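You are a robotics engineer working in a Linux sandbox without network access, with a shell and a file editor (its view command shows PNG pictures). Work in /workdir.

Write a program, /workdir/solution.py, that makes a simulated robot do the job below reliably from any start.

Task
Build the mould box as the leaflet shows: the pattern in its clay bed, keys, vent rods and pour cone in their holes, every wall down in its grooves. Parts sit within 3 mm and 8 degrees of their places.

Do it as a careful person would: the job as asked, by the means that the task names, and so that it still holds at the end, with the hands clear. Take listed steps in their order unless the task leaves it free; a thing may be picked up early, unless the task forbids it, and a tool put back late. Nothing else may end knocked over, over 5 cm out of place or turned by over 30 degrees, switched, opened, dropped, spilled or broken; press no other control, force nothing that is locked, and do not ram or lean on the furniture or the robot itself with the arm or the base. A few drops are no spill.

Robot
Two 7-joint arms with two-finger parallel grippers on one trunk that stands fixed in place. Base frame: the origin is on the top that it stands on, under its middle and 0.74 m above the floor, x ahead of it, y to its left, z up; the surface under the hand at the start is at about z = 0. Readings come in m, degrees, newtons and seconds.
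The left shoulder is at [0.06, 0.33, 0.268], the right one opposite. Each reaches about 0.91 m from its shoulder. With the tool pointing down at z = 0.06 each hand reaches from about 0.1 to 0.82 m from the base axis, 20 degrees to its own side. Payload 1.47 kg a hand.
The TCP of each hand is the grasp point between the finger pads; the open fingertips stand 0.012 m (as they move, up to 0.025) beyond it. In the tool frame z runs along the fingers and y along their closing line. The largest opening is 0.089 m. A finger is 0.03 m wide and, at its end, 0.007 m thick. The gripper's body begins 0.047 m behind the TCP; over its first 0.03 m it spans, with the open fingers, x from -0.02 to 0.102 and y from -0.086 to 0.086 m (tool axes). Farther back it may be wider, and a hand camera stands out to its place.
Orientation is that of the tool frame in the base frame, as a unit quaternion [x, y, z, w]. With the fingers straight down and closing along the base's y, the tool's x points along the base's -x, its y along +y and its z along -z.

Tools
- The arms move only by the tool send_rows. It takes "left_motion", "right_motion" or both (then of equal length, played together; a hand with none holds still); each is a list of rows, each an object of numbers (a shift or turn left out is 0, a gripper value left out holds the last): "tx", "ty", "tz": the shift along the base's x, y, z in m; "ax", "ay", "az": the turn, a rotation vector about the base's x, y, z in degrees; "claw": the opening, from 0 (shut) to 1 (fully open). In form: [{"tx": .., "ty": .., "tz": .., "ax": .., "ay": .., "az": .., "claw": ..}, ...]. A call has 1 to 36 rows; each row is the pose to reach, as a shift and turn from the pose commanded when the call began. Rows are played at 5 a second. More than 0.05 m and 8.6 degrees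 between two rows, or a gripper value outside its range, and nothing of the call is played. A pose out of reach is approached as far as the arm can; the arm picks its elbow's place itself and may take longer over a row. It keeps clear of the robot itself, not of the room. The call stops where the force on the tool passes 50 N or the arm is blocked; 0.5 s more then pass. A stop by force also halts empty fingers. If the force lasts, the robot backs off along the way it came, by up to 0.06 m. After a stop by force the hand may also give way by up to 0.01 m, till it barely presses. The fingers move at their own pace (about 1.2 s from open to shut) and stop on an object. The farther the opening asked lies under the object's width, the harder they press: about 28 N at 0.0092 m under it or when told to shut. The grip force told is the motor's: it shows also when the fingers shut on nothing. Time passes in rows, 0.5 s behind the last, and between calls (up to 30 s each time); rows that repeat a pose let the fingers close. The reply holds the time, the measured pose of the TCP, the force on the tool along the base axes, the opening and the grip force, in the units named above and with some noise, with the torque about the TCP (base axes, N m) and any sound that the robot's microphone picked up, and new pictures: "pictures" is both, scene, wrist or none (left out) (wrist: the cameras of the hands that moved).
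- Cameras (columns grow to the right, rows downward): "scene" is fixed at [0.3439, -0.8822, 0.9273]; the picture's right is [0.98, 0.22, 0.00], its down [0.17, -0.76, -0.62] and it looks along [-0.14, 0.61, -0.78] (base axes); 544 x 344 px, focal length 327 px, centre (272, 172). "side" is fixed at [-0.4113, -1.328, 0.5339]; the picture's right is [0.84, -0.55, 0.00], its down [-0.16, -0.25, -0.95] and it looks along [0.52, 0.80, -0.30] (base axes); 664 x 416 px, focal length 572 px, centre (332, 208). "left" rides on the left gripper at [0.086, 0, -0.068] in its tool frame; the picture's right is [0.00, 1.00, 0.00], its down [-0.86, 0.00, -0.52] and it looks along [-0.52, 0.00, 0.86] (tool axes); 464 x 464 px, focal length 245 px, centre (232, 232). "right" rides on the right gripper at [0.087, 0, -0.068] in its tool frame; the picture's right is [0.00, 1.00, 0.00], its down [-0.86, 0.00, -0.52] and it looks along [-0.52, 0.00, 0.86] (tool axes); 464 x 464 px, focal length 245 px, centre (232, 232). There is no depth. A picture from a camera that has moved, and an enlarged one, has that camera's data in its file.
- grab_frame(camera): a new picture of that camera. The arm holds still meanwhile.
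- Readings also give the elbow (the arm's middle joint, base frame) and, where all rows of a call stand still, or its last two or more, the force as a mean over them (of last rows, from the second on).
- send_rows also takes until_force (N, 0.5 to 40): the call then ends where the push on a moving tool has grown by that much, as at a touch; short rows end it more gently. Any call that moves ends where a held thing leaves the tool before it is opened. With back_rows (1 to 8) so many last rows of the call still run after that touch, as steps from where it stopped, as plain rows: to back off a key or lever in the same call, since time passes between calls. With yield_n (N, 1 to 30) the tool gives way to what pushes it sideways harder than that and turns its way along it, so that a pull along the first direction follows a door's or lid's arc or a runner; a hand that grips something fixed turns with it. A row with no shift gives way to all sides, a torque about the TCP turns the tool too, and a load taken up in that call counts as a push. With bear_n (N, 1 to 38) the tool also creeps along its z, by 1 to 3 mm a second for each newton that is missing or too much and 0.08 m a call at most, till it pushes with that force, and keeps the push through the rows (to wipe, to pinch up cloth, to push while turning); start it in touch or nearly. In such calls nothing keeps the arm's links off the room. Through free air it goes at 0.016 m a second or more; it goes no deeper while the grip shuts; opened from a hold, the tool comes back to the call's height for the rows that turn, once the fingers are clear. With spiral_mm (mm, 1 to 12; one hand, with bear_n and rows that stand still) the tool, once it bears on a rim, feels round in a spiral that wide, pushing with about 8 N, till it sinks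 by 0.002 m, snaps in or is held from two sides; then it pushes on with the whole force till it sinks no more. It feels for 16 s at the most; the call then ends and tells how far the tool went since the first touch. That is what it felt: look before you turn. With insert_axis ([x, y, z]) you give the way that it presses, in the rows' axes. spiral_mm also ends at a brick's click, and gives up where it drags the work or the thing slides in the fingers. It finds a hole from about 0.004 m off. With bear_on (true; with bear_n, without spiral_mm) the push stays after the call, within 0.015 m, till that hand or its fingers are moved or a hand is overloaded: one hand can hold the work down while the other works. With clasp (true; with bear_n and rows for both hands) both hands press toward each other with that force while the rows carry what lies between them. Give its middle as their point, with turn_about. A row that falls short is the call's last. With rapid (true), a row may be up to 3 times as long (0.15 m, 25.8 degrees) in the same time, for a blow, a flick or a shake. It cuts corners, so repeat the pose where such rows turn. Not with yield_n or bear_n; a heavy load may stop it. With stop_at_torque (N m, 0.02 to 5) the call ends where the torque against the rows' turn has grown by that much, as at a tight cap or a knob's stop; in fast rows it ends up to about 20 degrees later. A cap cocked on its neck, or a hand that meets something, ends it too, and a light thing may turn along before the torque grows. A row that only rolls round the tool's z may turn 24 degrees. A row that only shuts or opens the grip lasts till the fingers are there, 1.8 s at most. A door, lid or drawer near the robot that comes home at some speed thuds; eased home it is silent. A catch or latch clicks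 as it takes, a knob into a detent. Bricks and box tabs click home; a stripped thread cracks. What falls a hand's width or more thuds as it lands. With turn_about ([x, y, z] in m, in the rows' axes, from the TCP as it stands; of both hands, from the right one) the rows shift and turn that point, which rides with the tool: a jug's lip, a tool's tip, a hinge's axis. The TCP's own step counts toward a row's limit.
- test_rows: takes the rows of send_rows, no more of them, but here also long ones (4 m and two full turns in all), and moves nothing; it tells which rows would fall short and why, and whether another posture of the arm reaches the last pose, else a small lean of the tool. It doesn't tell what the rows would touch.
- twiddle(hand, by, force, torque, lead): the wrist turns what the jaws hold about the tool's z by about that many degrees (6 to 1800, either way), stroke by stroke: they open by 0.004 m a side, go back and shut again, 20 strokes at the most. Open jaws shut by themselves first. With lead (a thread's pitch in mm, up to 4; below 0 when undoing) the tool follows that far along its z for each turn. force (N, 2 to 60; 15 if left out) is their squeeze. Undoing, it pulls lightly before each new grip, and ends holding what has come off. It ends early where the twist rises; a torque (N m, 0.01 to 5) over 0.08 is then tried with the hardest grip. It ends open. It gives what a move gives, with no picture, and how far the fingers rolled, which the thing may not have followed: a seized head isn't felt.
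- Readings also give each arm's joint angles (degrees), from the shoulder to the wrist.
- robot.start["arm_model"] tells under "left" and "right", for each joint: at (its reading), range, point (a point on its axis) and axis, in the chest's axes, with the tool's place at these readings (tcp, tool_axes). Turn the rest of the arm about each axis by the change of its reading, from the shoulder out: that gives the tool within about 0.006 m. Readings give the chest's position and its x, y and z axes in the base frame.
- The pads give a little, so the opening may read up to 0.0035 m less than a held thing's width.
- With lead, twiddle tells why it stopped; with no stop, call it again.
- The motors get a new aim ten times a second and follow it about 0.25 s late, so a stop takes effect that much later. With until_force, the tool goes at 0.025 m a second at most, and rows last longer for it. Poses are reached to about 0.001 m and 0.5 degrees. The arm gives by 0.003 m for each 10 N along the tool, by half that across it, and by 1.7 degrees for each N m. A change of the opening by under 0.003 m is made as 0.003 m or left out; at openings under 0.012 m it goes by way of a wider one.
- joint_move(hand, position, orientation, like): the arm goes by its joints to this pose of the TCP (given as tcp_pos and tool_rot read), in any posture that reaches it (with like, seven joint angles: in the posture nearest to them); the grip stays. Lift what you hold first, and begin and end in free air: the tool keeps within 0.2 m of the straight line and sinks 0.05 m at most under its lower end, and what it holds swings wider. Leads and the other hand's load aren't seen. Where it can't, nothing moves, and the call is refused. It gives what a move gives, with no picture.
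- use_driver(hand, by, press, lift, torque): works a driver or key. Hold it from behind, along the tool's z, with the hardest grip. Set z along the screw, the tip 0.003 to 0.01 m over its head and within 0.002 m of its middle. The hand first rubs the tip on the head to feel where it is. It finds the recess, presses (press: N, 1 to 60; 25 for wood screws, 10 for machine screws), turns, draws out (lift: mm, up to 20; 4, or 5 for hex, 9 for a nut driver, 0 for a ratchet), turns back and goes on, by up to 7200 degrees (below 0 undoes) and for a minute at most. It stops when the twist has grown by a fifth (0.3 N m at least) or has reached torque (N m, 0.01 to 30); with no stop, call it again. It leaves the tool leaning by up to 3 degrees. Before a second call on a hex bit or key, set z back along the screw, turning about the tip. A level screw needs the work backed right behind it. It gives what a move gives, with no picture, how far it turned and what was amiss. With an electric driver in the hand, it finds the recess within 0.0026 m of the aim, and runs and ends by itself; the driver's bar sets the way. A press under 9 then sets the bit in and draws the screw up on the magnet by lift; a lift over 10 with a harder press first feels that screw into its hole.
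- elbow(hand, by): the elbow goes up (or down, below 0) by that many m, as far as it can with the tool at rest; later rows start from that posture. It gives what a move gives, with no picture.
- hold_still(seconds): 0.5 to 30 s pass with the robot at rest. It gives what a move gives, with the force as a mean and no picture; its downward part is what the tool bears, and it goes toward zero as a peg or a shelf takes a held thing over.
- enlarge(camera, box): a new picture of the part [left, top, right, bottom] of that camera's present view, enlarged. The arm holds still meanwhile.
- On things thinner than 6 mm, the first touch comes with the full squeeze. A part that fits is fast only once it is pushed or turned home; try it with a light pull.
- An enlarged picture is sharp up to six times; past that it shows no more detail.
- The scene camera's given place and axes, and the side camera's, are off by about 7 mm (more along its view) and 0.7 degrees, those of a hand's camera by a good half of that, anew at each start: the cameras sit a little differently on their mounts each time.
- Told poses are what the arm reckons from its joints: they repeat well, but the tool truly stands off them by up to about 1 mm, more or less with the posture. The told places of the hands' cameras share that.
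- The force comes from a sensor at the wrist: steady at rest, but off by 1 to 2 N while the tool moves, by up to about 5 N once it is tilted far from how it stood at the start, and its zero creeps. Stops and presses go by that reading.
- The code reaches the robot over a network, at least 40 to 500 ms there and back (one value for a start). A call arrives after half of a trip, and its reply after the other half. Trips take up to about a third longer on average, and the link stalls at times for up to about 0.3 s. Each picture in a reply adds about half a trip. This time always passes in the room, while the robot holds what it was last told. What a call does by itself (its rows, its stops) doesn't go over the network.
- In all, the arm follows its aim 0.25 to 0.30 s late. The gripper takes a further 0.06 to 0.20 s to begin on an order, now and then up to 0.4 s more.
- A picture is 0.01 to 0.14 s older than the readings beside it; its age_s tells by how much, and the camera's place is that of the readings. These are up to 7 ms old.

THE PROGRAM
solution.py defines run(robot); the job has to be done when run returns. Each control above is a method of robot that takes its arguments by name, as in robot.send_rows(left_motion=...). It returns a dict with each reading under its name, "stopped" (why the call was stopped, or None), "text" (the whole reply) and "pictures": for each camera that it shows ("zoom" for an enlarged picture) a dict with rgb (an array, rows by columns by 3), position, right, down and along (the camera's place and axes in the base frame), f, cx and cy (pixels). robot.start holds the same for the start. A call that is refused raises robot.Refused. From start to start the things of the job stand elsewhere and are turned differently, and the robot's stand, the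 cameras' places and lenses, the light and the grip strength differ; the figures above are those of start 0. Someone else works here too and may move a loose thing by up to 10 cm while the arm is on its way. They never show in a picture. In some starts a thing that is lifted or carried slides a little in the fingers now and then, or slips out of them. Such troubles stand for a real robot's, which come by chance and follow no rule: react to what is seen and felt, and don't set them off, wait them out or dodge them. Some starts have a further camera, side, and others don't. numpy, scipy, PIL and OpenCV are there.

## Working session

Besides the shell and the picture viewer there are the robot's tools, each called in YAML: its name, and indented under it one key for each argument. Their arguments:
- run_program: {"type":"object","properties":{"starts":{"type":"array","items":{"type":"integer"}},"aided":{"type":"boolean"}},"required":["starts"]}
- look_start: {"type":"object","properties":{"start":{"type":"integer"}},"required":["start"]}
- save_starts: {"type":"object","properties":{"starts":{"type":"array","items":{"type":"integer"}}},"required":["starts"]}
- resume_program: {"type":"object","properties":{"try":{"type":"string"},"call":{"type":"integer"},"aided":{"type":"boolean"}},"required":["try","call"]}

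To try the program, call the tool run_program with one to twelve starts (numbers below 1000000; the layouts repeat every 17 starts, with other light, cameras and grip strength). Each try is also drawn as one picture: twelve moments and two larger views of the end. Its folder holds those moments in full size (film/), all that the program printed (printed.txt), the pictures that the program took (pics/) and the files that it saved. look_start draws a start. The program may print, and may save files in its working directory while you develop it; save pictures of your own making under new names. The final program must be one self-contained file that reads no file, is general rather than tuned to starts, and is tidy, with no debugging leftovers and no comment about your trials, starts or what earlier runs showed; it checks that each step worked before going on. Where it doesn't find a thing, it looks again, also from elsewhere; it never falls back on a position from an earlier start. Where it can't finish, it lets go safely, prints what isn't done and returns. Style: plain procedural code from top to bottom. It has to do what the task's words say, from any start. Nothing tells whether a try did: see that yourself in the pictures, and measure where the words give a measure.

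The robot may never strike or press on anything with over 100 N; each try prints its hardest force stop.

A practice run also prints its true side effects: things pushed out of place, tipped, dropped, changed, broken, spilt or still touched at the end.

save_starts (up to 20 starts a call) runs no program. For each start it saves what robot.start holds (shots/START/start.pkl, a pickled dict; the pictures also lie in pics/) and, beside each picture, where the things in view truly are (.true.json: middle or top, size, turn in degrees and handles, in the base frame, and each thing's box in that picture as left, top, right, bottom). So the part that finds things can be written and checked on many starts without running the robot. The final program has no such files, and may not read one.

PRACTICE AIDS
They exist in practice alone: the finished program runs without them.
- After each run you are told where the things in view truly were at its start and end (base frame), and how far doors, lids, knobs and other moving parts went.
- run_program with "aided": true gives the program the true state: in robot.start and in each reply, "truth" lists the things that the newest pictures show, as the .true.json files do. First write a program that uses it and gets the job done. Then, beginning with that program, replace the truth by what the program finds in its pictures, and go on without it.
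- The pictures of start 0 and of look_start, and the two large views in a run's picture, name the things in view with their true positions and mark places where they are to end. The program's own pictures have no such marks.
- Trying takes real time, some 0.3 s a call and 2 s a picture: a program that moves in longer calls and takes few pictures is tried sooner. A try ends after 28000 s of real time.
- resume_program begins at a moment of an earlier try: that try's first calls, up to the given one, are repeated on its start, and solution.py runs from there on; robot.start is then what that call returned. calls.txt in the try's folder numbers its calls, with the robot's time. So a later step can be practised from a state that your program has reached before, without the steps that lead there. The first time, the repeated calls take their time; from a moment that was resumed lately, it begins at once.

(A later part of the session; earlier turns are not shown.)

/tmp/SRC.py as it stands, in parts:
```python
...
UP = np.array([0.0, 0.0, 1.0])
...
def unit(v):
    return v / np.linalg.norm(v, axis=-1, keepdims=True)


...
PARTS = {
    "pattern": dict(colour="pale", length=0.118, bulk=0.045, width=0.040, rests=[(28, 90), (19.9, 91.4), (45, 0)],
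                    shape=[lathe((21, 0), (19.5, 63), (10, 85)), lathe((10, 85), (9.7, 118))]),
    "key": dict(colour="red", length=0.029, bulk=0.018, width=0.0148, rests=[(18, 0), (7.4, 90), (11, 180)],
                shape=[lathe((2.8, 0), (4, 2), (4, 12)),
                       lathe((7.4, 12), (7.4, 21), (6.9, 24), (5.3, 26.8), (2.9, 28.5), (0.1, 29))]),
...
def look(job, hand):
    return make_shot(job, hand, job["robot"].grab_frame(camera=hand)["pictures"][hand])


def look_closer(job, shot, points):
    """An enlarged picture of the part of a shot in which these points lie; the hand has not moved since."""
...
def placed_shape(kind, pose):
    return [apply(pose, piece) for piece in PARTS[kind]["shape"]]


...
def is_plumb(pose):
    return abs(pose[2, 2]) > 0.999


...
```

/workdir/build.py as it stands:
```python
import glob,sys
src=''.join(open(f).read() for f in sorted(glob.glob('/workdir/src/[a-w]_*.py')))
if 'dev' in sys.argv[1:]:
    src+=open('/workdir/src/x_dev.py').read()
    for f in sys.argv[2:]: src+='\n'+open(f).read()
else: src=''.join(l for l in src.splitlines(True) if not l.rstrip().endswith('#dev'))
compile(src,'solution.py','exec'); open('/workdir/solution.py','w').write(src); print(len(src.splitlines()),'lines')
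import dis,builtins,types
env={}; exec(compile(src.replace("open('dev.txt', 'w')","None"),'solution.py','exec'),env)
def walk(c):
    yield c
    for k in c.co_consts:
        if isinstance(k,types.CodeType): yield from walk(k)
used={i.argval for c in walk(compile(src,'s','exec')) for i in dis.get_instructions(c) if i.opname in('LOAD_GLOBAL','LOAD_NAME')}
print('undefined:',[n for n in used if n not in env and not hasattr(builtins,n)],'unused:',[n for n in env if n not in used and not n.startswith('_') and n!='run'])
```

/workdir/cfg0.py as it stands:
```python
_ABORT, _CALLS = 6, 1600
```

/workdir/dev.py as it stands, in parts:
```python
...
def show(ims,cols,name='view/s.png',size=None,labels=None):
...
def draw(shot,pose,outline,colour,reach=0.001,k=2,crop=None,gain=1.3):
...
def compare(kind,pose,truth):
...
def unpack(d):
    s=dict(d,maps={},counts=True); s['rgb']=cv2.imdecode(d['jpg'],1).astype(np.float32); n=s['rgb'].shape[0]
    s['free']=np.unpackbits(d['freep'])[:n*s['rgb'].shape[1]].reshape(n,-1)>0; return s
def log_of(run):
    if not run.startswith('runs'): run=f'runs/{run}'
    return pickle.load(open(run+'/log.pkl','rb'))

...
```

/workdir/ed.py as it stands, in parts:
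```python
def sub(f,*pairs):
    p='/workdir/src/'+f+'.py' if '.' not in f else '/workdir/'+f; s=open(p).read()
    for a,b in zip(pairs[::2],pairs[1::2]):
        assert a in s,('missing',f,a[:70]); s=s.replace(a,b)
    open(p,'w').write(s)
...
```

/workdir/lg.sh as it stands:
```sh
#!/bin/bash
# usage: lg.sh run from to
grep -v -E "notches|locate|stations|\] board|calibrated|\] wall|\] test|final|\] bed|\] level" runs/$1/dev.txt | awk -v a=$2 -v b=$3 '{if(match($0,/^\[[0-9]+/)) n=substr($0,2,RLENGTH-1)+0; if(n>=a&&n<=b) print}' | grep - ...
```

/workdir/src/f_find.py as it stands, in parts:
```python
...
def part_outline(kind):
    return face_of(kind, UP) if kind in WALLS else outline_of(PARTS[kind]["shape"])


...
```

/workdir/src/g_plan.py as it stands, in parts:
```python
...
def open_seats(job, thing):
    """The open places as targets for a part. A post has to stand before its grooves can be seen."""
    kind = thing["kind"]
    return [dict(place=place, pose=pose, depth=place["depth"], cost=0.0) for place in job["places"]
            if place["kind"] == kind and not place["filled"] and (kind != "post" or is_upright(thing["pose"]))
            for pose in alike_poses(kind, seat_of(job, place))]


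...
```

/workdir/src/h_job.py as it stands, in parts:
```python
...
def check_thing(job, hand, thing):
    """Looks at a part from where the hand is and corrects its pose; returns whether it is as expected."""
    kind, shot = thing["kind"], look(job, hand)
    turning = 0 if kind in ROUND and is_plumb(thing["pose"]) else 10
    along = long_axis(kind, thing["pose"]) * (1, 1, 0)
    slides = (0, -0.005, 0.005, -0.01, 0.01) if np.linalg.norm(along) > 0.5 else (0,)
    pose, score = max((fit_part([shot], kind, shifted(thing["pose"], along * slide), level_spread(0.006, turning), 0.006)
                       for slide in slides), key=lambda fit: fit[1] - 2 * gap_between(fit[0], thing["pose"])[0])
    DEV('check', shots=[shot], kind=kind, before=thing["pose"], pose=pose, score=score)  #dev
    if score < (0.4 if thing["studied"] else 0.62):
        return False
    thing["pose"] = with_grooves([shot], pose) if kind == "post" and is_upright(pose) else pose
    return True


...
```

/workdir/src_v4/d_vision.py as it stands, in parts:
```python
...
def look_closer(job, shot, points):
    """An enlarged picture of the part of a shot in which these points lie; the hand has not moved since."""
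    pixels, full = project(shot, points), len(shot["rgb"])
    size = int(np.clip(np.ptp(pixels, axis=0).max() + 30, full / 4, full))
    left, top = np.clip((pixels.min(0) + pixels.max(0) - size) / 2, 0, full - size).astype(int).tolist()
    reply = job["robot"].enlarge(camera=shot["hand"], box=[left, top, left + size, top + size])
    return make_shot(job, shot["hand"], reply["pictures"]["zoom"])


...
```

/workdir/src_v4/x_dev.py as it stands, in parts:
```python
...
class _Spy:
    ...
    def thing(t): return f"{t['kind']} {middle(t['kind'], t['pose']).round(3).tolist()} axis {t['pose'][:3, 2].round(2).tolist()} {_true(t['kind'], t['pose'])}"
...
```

```bash
cd /workdir && grep -n "nudge\|again\|level\|held\|plan\|put\|trouble" runs/026_start102/dev.txt | tail -50 | cut -c1-220
```

```text
90:[296 t467] plan cone right cost 3.2 [0.13, -56.99, 0.06, -3.01, -20.0] -> [0.28, 13.59, 0.1, 5.9, -20.0]  w 28+12 cpu 36
94:[312 t498] held [0.3, -0.5, 0.1] [-0.1, -0.1, -0.0] q 0.71 true-est [0.5, 0.2, -0.2] tilt 1
96:[314 t503] put cone short 0.0 [0.5, 0.2, 0.0] [0.1, -0.1, 0.3] [-0.2, 0.0, 0.0] 
98:[319 t506] plan post right cost 0.5 [0.52, 51.37, 0.08, -43.07, 0.0] -> [0.25, 0.4, 0.09, 49.16, 0.0]  w 26+12 cpu 36
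103:   !! 329 stopped in row 3 (right hand): the held thing left the tool; the commanded pose is now the measured one ['heard: thud'] [0.3864, 0.0772, 0.22]
104:[329 t525] trouble {'text': 'post: the right arm was stopped in row 3 (right hand): the held thing left the tool; the commanded pose is now the measured one'}
130:[441 t669] plan post right cost 0.9 [0.52, 51.61, 0.08, -43.46, 0.0] -> [0.25, 0.46, 0.09, 49.04, 0.0]  w 26+12 cpu 48
135:[455 t698] held [-0.3, -0.2, 0.3] [-0.1, -0.3, -0.0] q 0.72 true-est [0.2, 0.1, 0.1] tilt 0
137:[457 t702] put post short -0.3 [0.7, -0.1, -0.3] [0.1, -0.1, 0.1] [-0.2, 0.1, 0.6] 
140:[462 t706] plan post right cost 0.8 [0.62, 49.47, 0.08, 43.0, -0.0] -> [0.29, 51.35, 0.09, -91.98, 0.0]  w 26+12 cpu 49
143:[469 t717] plan post right cost 0.4 [0.62, 49.44, 0.08, -48.14, 0.0] -> [0.35, 16.1, 0.09, 33.27, 0.0]  w 26+12 cpu 49
148:[483 t743] held [0.4, 0.0, 0.4] [-0.3, -0.3, -0.0] q 0.81 true-est [0.3, 0.1, -0.1] tilt 0
150:[485 t748] put post short -0.2 [0.3, 0.1, -0.2] [-0.1, 0.0, -0.1] [-0.7, -0.1, 0.5] 
153:[490 t751] plan post right cost 1.3 [0.6, 56.14, 0.08, 62.3, 0.0] -> [0.29, 51.41, 0.09, -91.99, 0.0]  w 26+12 cpu 50
156:[496 t762] plan post right cost 0.9 [0.6, 56.03, 0.08, -28.19, 0.0] -> [0.29, 51.41, 0.09, -1.99, 0.0]  w 26+12 cpu 50
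161:[511 t788] held [0.0, 0.3, 0.2] [-0.0, -0.4, 0.0] q 0.81 true-est [0.5, -0.0, 0.2] tilt 0
163:[513 t793] put post short -0.2 [0.2, 0.3, -0.2] [-0.0, -0.2, -0.1] [-0.5, -0.3, 0.5] 
169:[531 t804] plan post right cost 8.4 [0.67, 62.52, 0.09, 50.49, 0.0] -> [0.17, 52.61, 0.1, -3.0, 0.0]  w 26+12 cpu 52
175:[552 t834] plan post right cost 8.4 [0.67, 62.34, 0.08, -129.15, -35.0] -> [0.17, 53.57, 0.09, 86.04, -35.0]  w 26+12 cpu 53
180:[568 t877] held [-0.0, 0.1, -4.4] [-0.0, 0.2, 0.0] q 0.81 true-est [-0.6, 0.2, 1.2] tilt 3
182:[570 t881] put post short 12.0 [-0.5, 0.4, 12.0] [-0.0, -0.1, -0.1] [-0.1, 0.6, 0.9] 
183:   !! 571 stopped in row 10 (right hand): it sank and bears again, or is held from two sides; the commanded pose is now the measured one [] [0.1582, -0.1964, 0.0953]
187:[576 t890] plan short wall right cost 3.5 [0.41, 77.63, 0.08, -10.36, -0.0] -> [0.23, 51.69, 0.1, -1.44, 0.0]  w 6+12 cpu 53
191:[590 t911] held [0.1, 0.0, -0.3] [0.0, -0.4, 0.0] q 0.77 true-est [0.9, -0.0, 1.0] tilt 0
193:[593 t923] level {'met': True, 'height': -0.001, 'force': [0.3, 0.3, 0.0]}
194:[597 t933] put short wall short 1.0 [0.8, -0.2, 1.0] [-0.3, 0.2, -0.0] [0.2, 0.7, -0.5] 
196:[602 t936] plan short wall right cost 5.5 [0.39, 83.75, 0.08, -16.46, 0.0] -> [0.28, 6.14, 0.1, 43.48, 0.0]  w 6+12 cpu 57
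200:[617 t962] held [-0.2, 0.0, 0.1] [-0.0, -0.0, 0.1] q 0.56 true-est [-0.2, -1.4, -0.5] tilt 0
202:[620 t974] level {'met': True, 'height': -0.0002, 'force': [0.0, 0.6, 0.5]}
203:[623 t978] nudge {'short': 0.0736}
204:[625 t982] nudge {'short': 0.0742}
205:[627 t985] nudge {'short': 0.0738}
206:[629 t988] nudge {'short': 0.0736}
207:[631 t991] nudge {'short': 0.0734}
208:[633 t995] nudge {'short': 0.0735}
209:[635 t998] nudge {'short': 0.0739}
210:[637 t1001] nudge {'short': 0.0742}
211:[639 t1004] nudge {'short': 0.0735}
212:[639 t1004] again {}
213:[642 t1005] held [-1.5, -0.2, -2.4] [0.1, 3.9, -0.0] q 0.69 true-est [0.7, 0.6, 0.8] tilt 4
215:[645 t1018] level {'met': True, 'height': -0.0012, 'force': [0.6, 0.9, 0.1]}
216:[649 t1028] put short wall short 0.3 [0.3, -0.3, 0.3] [0.3, -0.1, 0.1] [-0.1, 0.8, 1.3] 
218:[654 t1031] plan long wall right cost 2.6 [0.4, 66.96, 0.08, 0.27, 0.0] -> [0.3, 32.13, 0.1, -72.62, -0.0]  w 6+12 cpu 67
222:[668 t1054] held [0.3, -0.2, -0.8] [0.1, 0.0, 0.1] q 0.68 true-est [-133.7, 223.2, -126.4] tilt 0
224:[671 t1066] level {'met': True, 'height': -0.0015, 'force': [0.2, 0.4, 0.0]}
225:[675 t1077] put long wall short 0.6 [0.2, 0.4, 0.6] [-0.0, -0.1, -0.0] [-0.5, 0.4, 0.8] 
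227:[680 t1080] plan long wall right cost 4.7 [0.43, 72.02, 0.08, -4.75, -0.0] -> [0.2, 14.46, 0.1, -54.87, 0.0]  w 6+12 cpu 71
231:[694 t1103] held [0.3, 0.0, 0.2] [-0.1, -0.4, 0.1] q 0.78 true-est [0.5, -0.5, 0.4] tilt 0
233:[697 t1114] level {'met': True, 'height': -0.0003, 'force': [-0.1, 0.6, 0.7]}
234:[701 t1125] put long wall short 0.3 [-0.1, -0.2, 0.3] [-0.2, -0.3, -0.0] [0.3, 0.6, 0.5] 
```

```bash
cd /workdir && for r in 024_start98 026_start115; do echo == $r; grep -n -A9 "plan rod" runs/$r/dev.txt | grep -v "\] test\|\] board" | cut -c1-260 | head -40; done
```

```text
== 024_start98
69:[215 t310] plan rod right cost 4.0 [0.2, -2.1, 0.07, 2.1, -20.0] -> [0.33, 52.27, 0.1, -5.69, -20.0]  w 6+12 cpu 31
70-[219 t318] check [-4.4, -0.4, 0.0] [0.0, 0.0, 0.0] q 0.87 true-est [3.9, -0.3, -0.0] tilt 0
71:[221 t318] plan rod right cost 4.0 [0.2, -2.26, 0.07, 2.26, -20.0] -> [0.33, 52.27, 0.1, -5.69, -20.0]  w 6+12 cpu 32
72-[223 t320] check [-1.0, 0.2, 0.0] [0.0, 0.0, 0.0] q 0.89 true-est [5.0, -0.4, -0.0] tilt 0
73-[226 t324] reached {'met': False, 'height': -0.0003}
74-[227 t326] gripped 0.006 23.8 [-0.4, -0.1, -0.4] [-0.1, 0.0, 0.1]
75-[233 t334] held [0.1, 0.1, -4.0] [0.0, -0.1, -0.0] q 0.65 true-est [3.9, 4.3, 3.3] tilt 0
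77-[235 t338] put rod short 10.3 [-0.1, 0.1, 10.3] [-0.1, -0.1, 0.1] [-0.6, -0.2, 0.5] 
78-   !! 236 stopped in row 10 (right hand): it sank and bears again, or is held from two sides; the commanded pose is now the measured one [] [0.2609, -0.0722, 0.0988]
79-[236 t345] spiral rod short -4.5 [-1.7, -2.2, -4.5] [0.7, -0.3, 0.3] [-0.3, -0.2, 0.9] t: 344.7
80-[239 t348] unseen {'kind': 'rod'}
81:[241 t348] plan rod right cost 4.6 [0.2, -15.02, 0.07, 0.02, 0.0] -> [0.3, 57.44, 0.1, -26.03, -0.0]  w 6+12 cpu 32
82-[246 t357] check [-0.7, -0.3, 0.0] [0.0, 0.0, 0.0] q 0.82 true-est [0.9, -0.8, -0.0] tilt 0
83-[249 t361] reached {'met': False, 'height': 0.0}
84-[250 t362] gripped 0.006 23.7 [-0.4, 0.6, 0.0] [-0.0, -0.0, 0.1]
85-[257 t373] held [0.0, 0.1, 0.2] [0.1, -0.1, 0.0] q 0.66 true-est [0.9, 0.1, -0.2] tilt 0
87-[259 t378] put rod short 0.1 [0.1, 0.6, 0.1] [-0.1, 0.1, -0.1] [-0.5, -0.3, 0.3] 
88-[262 t380] inspect rod [-0.1, 0.2, -1.8] [-0.1, -0.1, 0.0] q 0.95 true-est [1.4, 0.5, 1.8] tilt 2
89-[282 t399] study cone ['cone [0.038, -0.438, 0.029] axis [0.0, 0.0, 1.0] true-est [0.2, -0.5, 0.0] tilt 0']
== 026_start115
69:[223 t324] plan rod right cost 4.0 [0.2, -2.4, 0.07, 2.4, -20.0] -> [0.33, 52.12, 0.1, -5.46, -20.0]  w 6+12 cpu 37
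70-[227 t332] check [-3.5, 1.0, 0.0] [0.0, 0.0, 0.0] q 0.85 true-est [3.5, -0.6, -0.0] tilt 0
71:[229 t332] plan rod right cost 4.0 [0.2, -2.15, 0.07, 2.15, -20.0] -> [0.33, 52.12, 0.1, -5.46, -20.0]  w 6+12 cpu 37
72-[231 t334] check [-0.4, 0.2, 0.0] [0.0, 0.0, 0.0] q 0.85 true-est [3.9, -0.8, -0.0] tilt 0
73-[234 t338] reached {'met': False, 'height': -0.0002}
74-[235 t340] gripped 0.0061 26.7 [-0.2, -0.1, -0.1] [-0.1, 0.1, 0.0]
75-[241 t349] held [0.1, 0.1, -1.5] [-0.0, -0.0, 0.0] q 0.70 true-est [3.3, 1.9, 1.2] tilt 0
77-[243 t352] put rod short 11.7 [-0.1, -0.5, 11.7] [0.0, 0.0, -0.0] [0.0, -0.4, 0.3] 
78-   !! 244 stopped in row 10 (right hand): it sank and bears again, or is held from two sides; the commanded pose is now the measured one [] [0.2622, -0.0711, 0.0994]
79-[244 t356] spiral rod short -1.8 [0.0, -1.8, -1.8] [-0.3, 0.7, -0.0] [-0.1, -0.4, 0.6] t: 355.9
80-[247 t359] unseen {'kind': 'rod'}
81:[249 t359] plan rod right cost 4.6 [0.2, -15.41, 0.07, 0.41, 0.0] -> [0.3, 57.56, 0.1, -25.89, 0.0]  w 6+12 cpu 38
82-[254 t368] check [-0.5, 1.0, 0.0] [0.0, 0.0, 0.0] q 0.81 true-est [-0.1, -0.6, -0.0] tilt 0
83-[257 t372] reached {'met': False, 'height': -0.0004}
84-[258 t373] gripped 0.0061 26.5 [-0.2, -0.3, -0.3] [-0.2, 0.1, -0.2]
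85-[265 t383] held [-0.3, 0.1, -1.2] [0.0, 0.1, 0.0] q 0.73 true-est [0.6, 0.1, 0.2] tilt 0
87-[267 t387] put rod short -0.6 [0.4, 0.4, -0.6] [-0.1, -0.1, 0.1] [0.6, 1.5, -0.1] 
88-[270 t390] inspect rod [0.3, -0.2, -1.0] [0.0, 0.1, 0.0] q 0.98 true-est [0.4, 0.3, 1.0] tilt 1
89-[272 t390] plan cone right cost 4.8 [0.12, -102.04, 0.06, -2.96, -35.0] -> [0.22, 30.3, 0.1, 16.3, -35.0]  w 28+12 cpu 38
90-[278 t405] check [2.0, 2.5, 0.0] [0.0, 0.0, 0.0] q 0.99 true-est [-0.7, -0.5, 0.0] tilt 0
```

```bash
cd /workdir && ./lg.sh 026_start105 300 900 200 | grep -v "reached\|gripped\|check" | head -80
```

```text
[304 t452] study key ['key [0.458,0.079,0.007] axis [0.69,0.72,0] true-est [0.5,0.1,-0.4] tilt 90']
[313 t462] plan key left cost 12.3 [0.47,-30.72,0.03,77.14,-35] -> [0.45,-30.62,0.03,90.62,55] RELAY w 15+12
[327 t495] held [0.1,0.1,-0.7] [-0,-0,0] q 0.60 true-est [-0.4,-0.4,1.9] tilt 0
[329 t499] down {'key',-0.0015}
[337 t511] plan key right cost 2.3 [0.6,48.37,0.04,-3.37,0] -> [0.37,31.8,0.08,-30.34,0]  w 15+12
[363 t556] study key ['key [0.523,0.182,0.007] axis [-0.69,-0.72,0] true-est [-0.1,-0.8,0.6] tilt 90']
[379 t570] study key ['key [0.523,0.182,0.007] axis [-0.73,-0.69,0] true-est [-0,-0.8,0.6] tilt 90']
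[385 t579] plan key right cost 2.2 [0.42,-27.39,0.04,-2.61,-0] -> [0.37,31.8,0.08,-30.34,0]  w 15+12
[398 t604] held [-0.4,-0,-0.3] [-0,0.2,0] q 0.89 true-est [0.1,0.5,0.9] tilt 0
[400 t608] put key short -0.5 [0.3,0.4,-0.5] [-0,-0.1,-0.3] [1.6,-0.4,1.8] 
[403 t611] inspect key [0.1,0.1,-0.8] [-0,0,-0] q 0.67 true-est [0.4,0.5,1.3] tilt 0
[411 t619] plan key left cost 12.4 [0.48,-19.68,0.03,63,55] -> [0.47,-26.52,0.03,26.52,-35] RELAY w 15+12
[425 t651] held [-0.1,0.1,0.5] [0,0,-0] q 0.67 true-est [-0,-0.4,0.1] tilt 1
[427 t655] down {'key',0.0003}
[435 t667] plan key right cost 2.3 [0.6,48.37,0.04,-3.37,0] -> [0.3,39.35,0.08,-37.67,0]  w 15+12
[449 t698] held [-0.1,-0,-0.1] [-0,0,0] q 0.96 true-est [1,0.5,0.7] tilt 0
[451 t703] put key short -0.5 [0.5,0.6,-0.5] [0.2,-0,0.2] [1.9,-0.2,1.2] 
[454 t706] inspect key [0.2,0.2,-0.3] [-0,-0,-0] q 0.95 true-est [0.5,0.8,0.8] tilt 0
[456 t706] plan rod right cost 1.3 [0.29,-5.79,0.07,5.79,0] -> [0.34,41.74,0.1,-9.99,0]  w 6+12
[470 t729] held [-0.1,0,-0.2] [0,0,0] q 0.67 true-est [0,0.4,0.5] tilt 0
[472 t734] put rod short -0.2 [0.3,0.6,-0.2] [-0.1,-0,0.1] [1.9,-0.1,1] 
[475 t737] inspect rod [-0.1,-0.1,0.3] [-0,-0,0] q 0.97 true-est [-0.5,0.2,-0.3] tilt 0
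[477 t737] plan rod right cost 1.5 [0.3,-14.49,0.07,-0.51,0] -> [0.37,38.17,0.1,-66.51,0]  w 6+12
[491 t761] held [-0.1,0.1,-0.3] [0,-0,0] q 0.62 true-est [0.3,-0.6,0.2] tilt 0
[493 t766] put rod short -0.4 [0.7,0.1,-0.4] [-0,-0,0.1] [2.1,0,1.1] 
[496 t769] inspect rod [0.4,0.3,-1] [-0.1,0.2,0] q 0.98 true-est [0.1,-0.4,1] tilt 1
[498 t769] plan cone right cost 0.1 [0.45,-3.86,0.06,-26.14,-0] -> [0.29,16.13,0.1,0.53,0]  w 28+12
[512 t794] held [0.3,-0,0.3] [-0.1,-0.2,0] q 0.79 true-est [0.3,0.3,0.3] tilt 0
[514 t798] put cone short 0.4 [0.3,-0,0.4] [0.1,-0,0] [1.4,-0.1,1.4] 
[517 t801] inspect cone [0.3,0,-0] [-0,0,0] q 0.97 true-est [0.2,0.1,0] tilt 0
[519 t801] plan post right cost 0.1 [0.51,26.56,0.08,4.54,-0] -> [0.22,13.74,0.09,-12.06,0]  w 26+12
[525 t810] plan post right cost 0.3 [0.51,26.53,0.08,4.81,-0] -> [0.33,50.12,0.09,-48.45,0]  w 26+12
[537 t828] held [-0.6,-0.2,-0.1] [0.1,-0.2,0] q 0.76 true-est [0.8,-0.1,0.1] tilt 0
[539 t832] put post short 11.2 [-0.4,0.1,11.2] [-0.2,-0,0.1] [1.5,-0.1,0.2] 
[540 t850] spiral post short -0.6 [-2.9,-0.6,-0.6] [0.2,-1.1,0.2] [7.6,0.1,7.5] t: 849.7
[542 t853] trouble {'post: the right arm fell short'}
[648 t970] survey 7 filled 9
[655 t987] plan post right cost 4.2 [0.22,71.86,0.08,-70.75,0] -> [0.22,13.57,0.09,-11.77,0]  w 26+12
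[662 t999] plan post right cost 3.6 [0.22,72.28,0.08,15.53,-0] -> [0.22,13.57,0.09,-11.77,0]  w 26+12
[676 t1023] held [-1.1,-0.2,0.9] [0,-0,-0] q 0.72 true-est [0.3,0.2,-0.5] tilt 0
[678 t1028] put post short 0.2 [0.3,0.2,0.2] [-0.2,-0.2,0.2] [0.8,-0.4,1.9] 
[681 t1031] inspect post [0.1,0.1,-1.1] [-0,0,0] q 0.95 true-est [0.1,-0.3,0.7] tilt 0
[683 t1031] plan post right cost 0.3 [0.55,33.47,0.08,-19.96,0] -> [0.35,9.44,0.09,82.26,-0]  w 26+12
[690 t1040] plan post right cost 0.1 [0.55,33.49,0.08,-21.21,-0] -> [0.35,9.44,0.09,-7.74,-0]  w 26+12
[702 t1057] held [-0.2,-0.1,-2.6] [-0.1,0,0] q 0.86 true-est [0.9,-0.1,1] tilt 1
[704 t1062] put post short -0.6 [0.4,0,-0.6] [0,0.1,-0.2] [1.1,-0.1,1.8] 
[707 t1065] inspect post [0,0.1,-1.2] [0,0,-0] q 0.86 true-est [0.4,0.2,0.8] tilt 0
[713 t1071] plan post left cost 1.0 [0.41,-14.26,0.08,99.33,0] -> [0.52,-50.24,0.09,-38.08,-0]  w 26+12
[719 t1081] plan post left cost 0.3 [0.41,-14.38,0.08,9.23,0] -> [0.52,-50.24,0.09,51.92,-0]  w 26+12
[733 t1105] held [-0.5,0.2,0.3] [-0.1,-0.2,0] q 0.82 true-est [0.8,-0.6,-0.4] tilt 0
[735 t1108] put post short 11.6 [0.1,-0.2,11.6] [-0.2,0.1,-0] [-0.5,0.9,0.3] 
[736 t1126] spiral post short 0.1 [-1.7,3.2,0.1] [-2.8,-0.4,0.3] [0.4,0.9,7.1] t: 1126.5
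[739 t1130] inspect post [-0,0,-1.2] [0,-0,0] q 0.83 true-est [0,-0.4,0.8] tilt 0
[741 t1130] plan short wall left cost 1.4 [0.29,-52.17,0.08,-62.44,-0] -> [0.49,-55.94,0.1,57.56,-0]  w 6+12
[755 t1153] held [-0.2,0.1,-0.2] [-0.1,-0,0.2] q 0.84 true-est [1.1,0.4,1.4] tilt 0
[762 t1176] put short wall short 5.6 [0.3,-0.7,5.6] [0.3,-0.4,-0.1] [0.6,0.2,1.3] 
[779 t1197] doubt {'filled': True}
[785 t1206] plan short wall right cost 5.7 [0.49,71.52,0.08,-6.16,0] -> [0.31,10.24,0.1,-8.52,0]  w 6+12
[800 t1232] held [-0.8,-0.1,-1.1] [-0.1,-4,0] q 0.87 true-est [0.9,-0.1,0.5] tilt 3
[807 t1253] put short wall short 0.6 [0.5,0.2,0.6] [-0.2,0.2,0.1] [1.5,-0.2,2.2] 
[810 t1256] inspect short wall [-0.1,-0.1,1.6] [0,-0,-0.1] q 0.84 true-est [0.1,0.4,-1.6] tilt 0
[812 t1256] plan long wall right cost 1.0 [0.47,57.87,0.08,7.47,0] -> [0.26,35.4,0.1,56.5,0]  w 6+12
[826 t1279] held [-0.1,0.1,-0.4] [0.2,-0.3,-0.1] q 0.73 true-est [0.5,259.7,-126.7] tilt 0
[833 t1300] put long wall short 0.2 [1.1,0.7,0.2] [0.3,0.2,-0.1] [1.7,-0.1,1.4] 
[836 t1303] inspect long wall [0.1,-0.1,0.1] [0,0,-0.1] q 0.83 true-est [0,259.7,-18.1] tilt 0
[842 t1312] plan long wall left cost 1.4 [0.33,-49.09,0.08,-65.52,0] -> [0.61,-56.08,0.1,-32.14,0]  w 6+12
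[856 t1335] held [-0.2,0.1,0.1] [0.1,-0.3,0.2] q 0.73 true-est [-0.2,-0.7,0.5] tilt 0
[863 t1358] put long wall short 0.1 [-0.1,0,0.1] [-0.3,-0.1,0.3] [0.5,0.3,1.4] 
[866 t1361] inspect long wall [-0.4,0.1,-0.3] [-0,-0.2,0.3] q 0.96 true-est [0.1,-0.3,0.3] tilt 0
[881 t1378] inspect key [-0.2,0,2.2] [-0,-0,0] q 1.00 true-est [-0.2,0.8,-1.7] tilt 0
[881 t1378] inspect cone [-0.2,0,0.3] [-0.1,0.1,-0] q 0.58 true-est [-1,0.4,-0.3] tilt 0
[881 t1378] inspect post [0.1,0.5,1.8] [-0.1,-0.1,0] q 0.52 true-est [-1.1,-0.1,-2.2] tilt 0
```

```bash
cd /workdir && cat dev.py | head -80; cat t31.py
```

```text
import pickle,glob,sys,time
import numpy as np
from PIL import Image
SRC=''.join(open(f).read() for f in sorted(glob.glob('/workdir/src/[a-w]_*.py')))
exec(compile(SRC,'/tmp/SRC.py','exec'))
def DEV(*a,**k): pass
open('/tmp/SRC.py','w').write(SRC)
NAME={'small bottle pattern':'pattern','mould key':'key','vent rod':'rod','pour cone':'cone','corner post':'post','short box wall':'short wall','long box wall':'long wall'}
def true_pose(t):
    k=NAME[t['name']]; T=pose_of(t['centre'],(0,0,t['yaw']))@pose_of(turn=(0,t['tilt'],0))@pose_of((0,0,-PARTS[k]['length']/2)); return k,T
def show(ims,cols,name='view/s.png',size=None,labels=None):
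    out=[]
    for i,im in enumerate(ims):
        im=np.asarray(im)
        if im.ndim==2: im=np.dstack([im*255.]*3)
        im=np.clip(im,0,255).astype(np.uint8)
        if size: im=cv2.resize(im,(size,int(size*im.shape[0]/im.shape[1])),interpolation=cv2.INTER_AREA if size<im.shape[1] else cv2.INTER_CUBIC)
        im=np.ascontiguousarray(im)
        if labels: cv2.putText(im,str(labels[i]),(3,13),0,0.42,(255,255,0),1,cv2.LINE_AA)
        out.append(im)
    while len(out)%cols: out.append(out[0]*0)
    Image.fromarray(np.vstack([np.hstack(out[i:i+cols]) for i in range(0,len(out),cols)])).save(name)
RUNS=['runs/008_start13']+[f'runs/009_start{s}' for s in (17,18,20,25,27,29)]
def load(run):
    L=pickle.load(open(run+'/log.pkl','rb'))
    job=dict(mount={h:np.eye(4) for h in HANDS},cast={h:np.zeros(2) for h in HANDS})
    st=L[0]['start']; job['now']=st; job['bracket']={h:inverse(told_pose(st['pictures'][h]))@measured(job,h) for h in HANDS}
    shots=[]
    for l in L:
        if 'st' not in l: shots.append(None); continue
        job['now']=l['st']; s=make_shot(job,l['hand'],l['pic']); s['tag']=l['tag']; s['truth']=l.get('truth'); shots.append(s)
    return job,L,shots
def set_cast(job,shots):
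    g=np.array([(x,y,0) for x in np.arange(.15,.5,.01) for y in np.arange(-.4,.4,.01)])
    for h in HANDS:
        v=[]
        for t in shots:
            if t and t['hand']==h and t['f']<300:
                a,bb,l=log_colour(t); uv=project(t,g); ok=sample(t['free'],uv)>.99; v.append(np.c_[sample(a,uv),sample(bb,uv)][ok])
        if v: job['cast'][h][:]=np.median(np.vstack(v),0)
def draw(shot,pose,outline,colour,reach=0.001,k=2,crop=None,gain=1.3):
    im=cv2.resize(np.clip(shot['rgb']*gain,0,255).astype(np.uint8),None,fx=k,fy=k,interpolation=cv2.INTER_CUBIC)
    pts,n=outline; uv=project(shot,apply(pose,pts))
    off,w=trace(shot,uv,n,max(2,reach/pixel_size(shot,pose[:3,3])),colour,np.ones_like(shot['free']))
    for p,ww in zip(uv,w):
        cv2.circle(im,tuple(np.int32(((p+.5)*k-.5)*16)),10,(255,255,0) if ww>.25 else (255,0,255),-1,cv2.LINE_AA,4)
    if crop:
        c=((uv.min(0)+uv.max(0))/2*k).astype(int); r=int(np.ptp(uv,axis=0).max()*k*crop/2)+4
        im=cv2.getRectSubPix(im,(2*r,2*r),tuple(map(float,c)))
    return im
def compare(kind,pose,truth):
    best=None
    for t in truth:
        if NAME.get(t['name'])==kind:
            k,T=true_pose(t); d=(middle(k,pose)-middle(k,T))*1000
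            a=np.degrees(np.arccos(np.clip(pose[:3,2]@T[:3,2],-1,1)))
            y=heading(pose[:3,0])-t['yaw']; y=(y+45)%90-45 if kind=='post' else (y+90)%180-90 if kind in WALLS else 0
            if best is None or np.linalg.norm(d)<best[0]: best=(np.linalg.norm(d),d.round(1).tolist(),round(float(a),1),round(float(y),1))
    return best[1:] if best else None
def unpack(d):
    s=dict(d,maps={},counts=True); s['rgb']=cv2.imdecode(d['jpg'],1).astype(np.float32); n=s['rgb'].shape[0]
    s['free']=np.unpackbits(d['freep'])[:n*s['rgb'].shape[1]].reshape(n,-1)>0; return s
def log_of(run):
    if not run.startswith('runs'): run=f'runs/{run}'
    return pickle.load(open(run+'/log.pkl','rb'))

def draw_features(F,pose,k=2,gain=1.3):
    s=F[0][0]; im=cv2.resize(np.clip(s['rgb']*gain,0,255).astype(np.uint8),None,fx=k,fy=k,interpolation=cv2.INTER_CUBIC)
    for shot,usable,outline,colour in F:
        m=match_edges(shot,pose,outline(shot,pose),colour,.001,usable)
        if m:
            for p,ww,e in zip(project(shot,apply(pose,m['points'])),m['weights'],misfit(m,pose)):
                cv2.circle(im,tuple(np.int32(((p+.5)*k-.5)*16)),12,(255,0,255) if ww<.25 else (255,255,0) if abs(e)<.0005 else (0,255,255),-1,cv2.LINE_AA,4)
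    return im
from dev import *
import sys
ims=[]
for a in sys.argv[1:]:
  run,n=a.split(':')
  for l in log_of(run):
    if l['tag']=='held' and l['n']==int(n):
        s=unpack(l['shots'][0]); k=l['kind']
        faces = [UP] * (k in WALLS) + [s["tool"][:3, 0]] * (k not in ROUND)
        F=[(s, s["free"] | True, o, PARTS[k]["colour"]) for o in [outline_of(PARTS[k]["shape"])] + [face_of(k, d) for d in faces]]
        ims+=[draw_features(F,l['before'],1),draw_features(F,l['pose'],1)]
        print(fit_pose(F,l['before'],l['pivot'],[0.0005, 0.0003, 0.001, 0.2, 0.4, 0.2], 0.002)[1],l['score'],s['rgb'].shape,s['f'])
show(ims,2,size=640)
```

```bash
cd /workdir && cat > t35.py <<'E'
from dev import *
import sys
ims=[]
for a in sys.argv[1:]:
  run,n=a.split(':')
  for l in log_of(run):
    if l['tag']=='check' and l['n']==int(n):
        s=unpack(l['shots'][0]); k=l['kind']
        ims+=[draw(s,p,part_outline(k)(s,p),PARTS[k]['colour'],k=4,crop=1.8) for p in (l['before'],l['pose'])]
show([cv2.resize(i,(400,400)) for i in ims],2)
E
python3 t35.py 024_start98:219 026_start115:227
# statistics: error of the estimate before and after the check, over all aided logs
cat > t36.py <<'E'
from dev import *
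import glob
rows=[]
for run in sorted(glob.glob('runs/02[2-6]_*')):
    try: L=log_of(run)
    except Exception as e: continue
    for l in L:
        if l['tag']=='check' and l['truth'] and l['score']>0.62:
            k=l['kind']; a,b=compare(k,l['before'],l['truth']),compare(k,l['pose'],l['truth'])
            if not a or np.linalg.norm(b[0])>15: continue
            s=l['shots'][0]; x=s['tool'][:3,0]*(1,1,0); x=unit(x); y=np.cross(UP,x)
            tilt=np.degrees(np.arcsin(s['tool'][2,0]))
            rows.append((k,is_plumb(l['pose']),round(tilt),np.array(a[0])@x,np.array(a[0])@y,np.array(b[0])@x,np.array(b[0])@y,run[5:],l['n']))
import collections
G=collections.defaultdict(list)
for r in rows: G[r[0],bool(r[1]),int(np.sign(r[2])*(abs(r[2])>8))].append(r)
for g in sorted(G):
    v=np.array([r[3:7] for r in G[g]]); print(g,len(v),'before x med %.1f p90 %.1f | after x mean %.1f p90 %.1f max %.1f | after y p90 %.1f'%(np.median(v[:,0]),np.percentile(abs(v[:,0]),90),v[:,2].mean(),np.percentile(abs(v[:,2]),90),abs(v[:,2]).max(),np.percentile(abs(v[:,3]),90)))
for r in rows:
    if abs(r[5])>2: print(r[0],r[1],r[2],np.round(r[3:7],1),r[7:])
E
python3 t36.py
```

```text
('cone', False, -1) 5 before x med 0.2 p90 0.7 | after x mean -0.2 p90 1.1 max 1.1 | after y p90 0.9
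('cone', False, 0) 2 before x med 0.5 p90 0.8 | after x mean 0.1 p90 0.9 max 0.9 | after y p90 1.1
('cone', False, 1) 3 before x med 0.2 p90 0.7 | after x mean -0.0 p90 0.4 max 0.4 | after y p90 1.2
('cone', True, -1) 16 before x med 0.1 p90 1.1 | after x mean -0.4 p90 1.1 max 1.2 | after y p90 0.6
('cone', True, 0) 17 before x med -0.2 p90 1.4 | after x mean -0.5 p90 1.2 max 1.6 | after y p90 1.0
('cone', True, 1) 7 before x med -0.3 p90 0.9 | after x mean -0.2 p90 0.7 max 0.8 | after y p90 0.3
('key', False, -1) 4 before x med -0.5 p90 0.7 | after x mean -1.4 p90 1.7 max 1.7 | after y p90 1.5
('key', False, 0) 2 before x med -0.2 p90 0.9 | after x mean -0.9 p90 1.3 max 1.4 | after y p90 0.4
('key', False, 1) 5 before x med -0.3 p90 0.9 | after x mean -0.5 p90 1.3 max 1.5 | after y p90 0.8
('key', True, -1) 22 before x med 0.1 p90 0.9 | after x mean -0.3 p90 0.9 max 1.4 | after y p90 0.8
('key', True, 0) 57 before x med 0.0 p90 1.0 | after x mean -0.1 p90 1.1 max 1.6 | after y p90 1.2
('key', True, 1) 3 before x med -0.2 p90 1.1 | after x mean 0.2 p90 1.1 max 1.3 | after y p90 0.7
('long wall', True, 0) 19 before x med 0.0 p90 1.3 | after x mean -0.3 p90 1.2 max 6.2 | after y p90 0.9
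('pattern', False, 0) 20 before x med 0.4 p90 1.0 | after x mean 0.1 p90 0.6 max 0.7 | after y p90 0.8
('post', True, -1) 11 before x med -0.6 p90 2.2 | after x mean -1.1 p90 1.9 max 2.6 | after y p90 0.9
('post', True, 0) 119 before x med -0.1 p90 1.2 | after x mean -0.2 p90 1.3 max 2.3 | after y p90 0.9
('post', True, 1) 15 before x med -0.1 p90 1.0 | after x mean -0.0 p90 0.6 max 1.1 | after y p90 1.0
('rod', False, 0) 5 before x med 0.3 p90 1.1 | after x mean -0.0 p90 0.6 max 0.6 | after y p90 1.0
('rod', False, 1) 4 before x med 0.1 p90 1.1 | after x mean 0.4 p90 0.7 max 0.7 | after y p90 0.9
('rod', True, -1) 10 before x med 0.2 p90 3.5 | after x mean -1.8 p90 4.0 max 5.0 | after y p90 0.7
('rod', True, 0) 61 before x med 0.1 p90 1.0 | after x mean -0.3 p90 1.0 max 3.9 | after y p90 0.7
('rod', True, 1) 1 before x med 0.0 p90 0.0 | after x mean -1.2 p90 1.2 max 1.2 | after y p90 0.5
('short wall', True, -1) 8 before x med -0.0 p90 1.5 | after x mean -0.2 p90 1.0 max 1.0 | after y p90 0.9
('short wall', True, 0) 28 before x med 0.2 p90 1.2 | after x mean -0.2 p90 1.4 max 1.8 | after y p90 0.7
('short wall', True, 1) 1 before x med -0.4 p90 0.4 | after x mean -0.4 p90 0.4 max 0.4 | after y p90 0.2
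rod True 0 [ 0.2 -0.5  3.2 -0.7] ('023_start71', 241)
rod True 0 [-0.5 -1.  -3.9 -0.6] ('023_start71', 356)
rod True 0 [-3.9 -0.6 -3.3 -0.9] ('023_start71', 360)
rod True 0 [-0.4  0.1 -2.8  0. ] ('023_start73', 242)
long wall True 0 [ 6.2 -0.3  6.2  0.6] ('024_start90', 475)
post True 0 [-0.  -1.1 -2.2 -1.4] ('024_start95', 380)
rod True -20 [ 0.5  0.7 -3.9  0.3] ('024_start98', 219)
rod True -20 [-3.9  0.3 -5.   0.4] ('024_start98', 223)
post True -25 [-0.1  0.5 -2.6  0.3] ('024_start98', 561)
post True 0 [ 0.4  0.1 -2.1 -1.1] ('026_start113', 306)
post True 0 [-2.1 -1.1 -2.2 -1.1] ('026_start113', 310)
post True 0 [ 1.   1.   2.3 -0.2] ('026_start113', 389)
rod True -20 [-0.  -0.4 -3.5  0.6] ('026_start115', 227)
rod True -20 [-3.5  0.6 -3.9  0.8] ('026_start115', 231)
```

View /workdir/view/s.png

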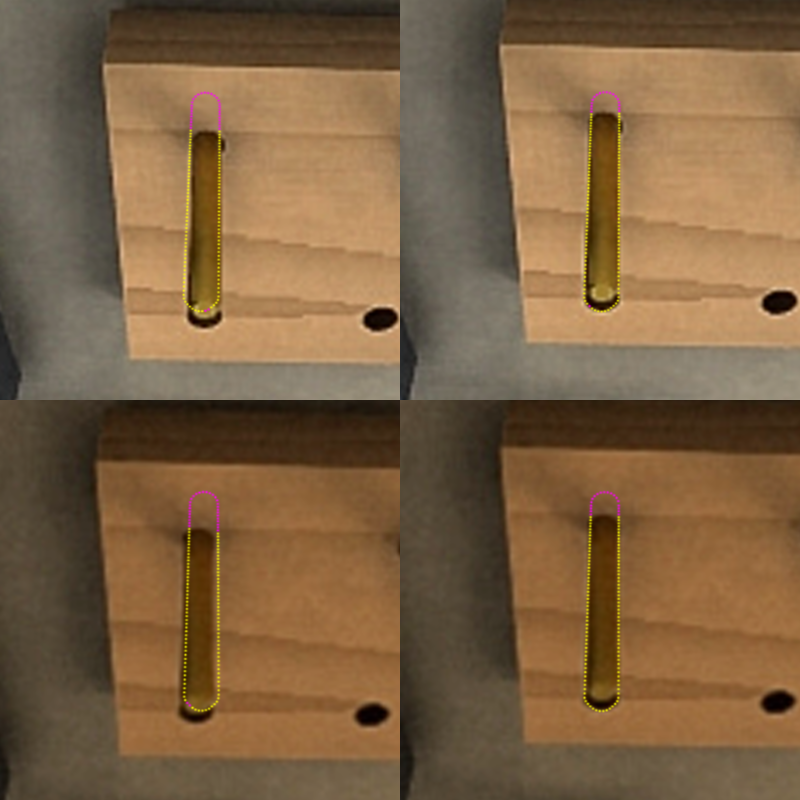

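```bash
cd /workdir && cp -r src src_v5 && cat ed.py && python3 - <<'E'
from ed import *
sub('h_job','''    kind, shot = thing["kind"], look(job, hand)
    turning = 0 if''','''    kind, shape = thing["kind"], np.vstack(placed_shape(thing["kind"], thing["pose"]))
    shot = look_closer(job, look(job, hand), np.vstack([shape + by for by in 0.015 * np.vstack([np.eye(3), -np.eye(3)])]))
    turning = 0 if''')
E
grep -n "look_closer" src/*.py | cut -c1-170
```

```text
def sub(f,*pairs):
    p='/workdir/src/'+f+'.py' if '.' not in f else '/workdir/'+f; s=open(p).read()
    for a,b in zip(pairs[::2],pairs[1::2]):
        assert a in s,('missing',f,a[:70]); s=s.replace(a,b)
    open(p,'w').write(s)
def between(f,start,end,new):
    p='/workdir/src/'+f+'.py'; s=open(p).read(); a=s.index(start); b=len(s) if end is None else s.index(end,a+1)
    open(p,'w').write(s[:a]+new+s[b:])
src/d_vision.py:26:def look_closer(job, shot, points):
src/h_job.py:61:                shots.append(look_closer(job, shots[-1], point + size * np.vstack([np.eye(3), -np.eye(3)])))
src/h_job.py:247:    shot = look_closer(job, look(job, hand), np.vstack([shape + by for by in 0.015 * np.vstack([np.eye(3), -np.eye(3)])]))
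src/h_job.py:369:    close = look_closer(job, shot, np.vstack(pieces_of([(kind, pose), (kind, shifted(pose, -0.02 * UP))])))
```

```bash
cd /workdir && python3 - <<'E'
from ed import *
sub('h_job','''    kind, shape = thing["kind"], np.vstack(placed_shape(thing["kind"], thing["pose"]))
    shot = look_closer(job, look(job, hand), np.vstack([shape + by for by in 0.015 * np.vstack([np.eye(3), -np.eye(3)])]))
''','''    kind = thing["kind"]
    shot = look_closer(job, look(job, hand), np.vstack(placed_shape(kind, thing["pose"])))
''')
sub('d_vision','max() + 30, full / 4','max() + 40, full / 4')
E
python3 build.py dev cfg0.py
```

```text
2026 lines
undefined: [] unused: []
```

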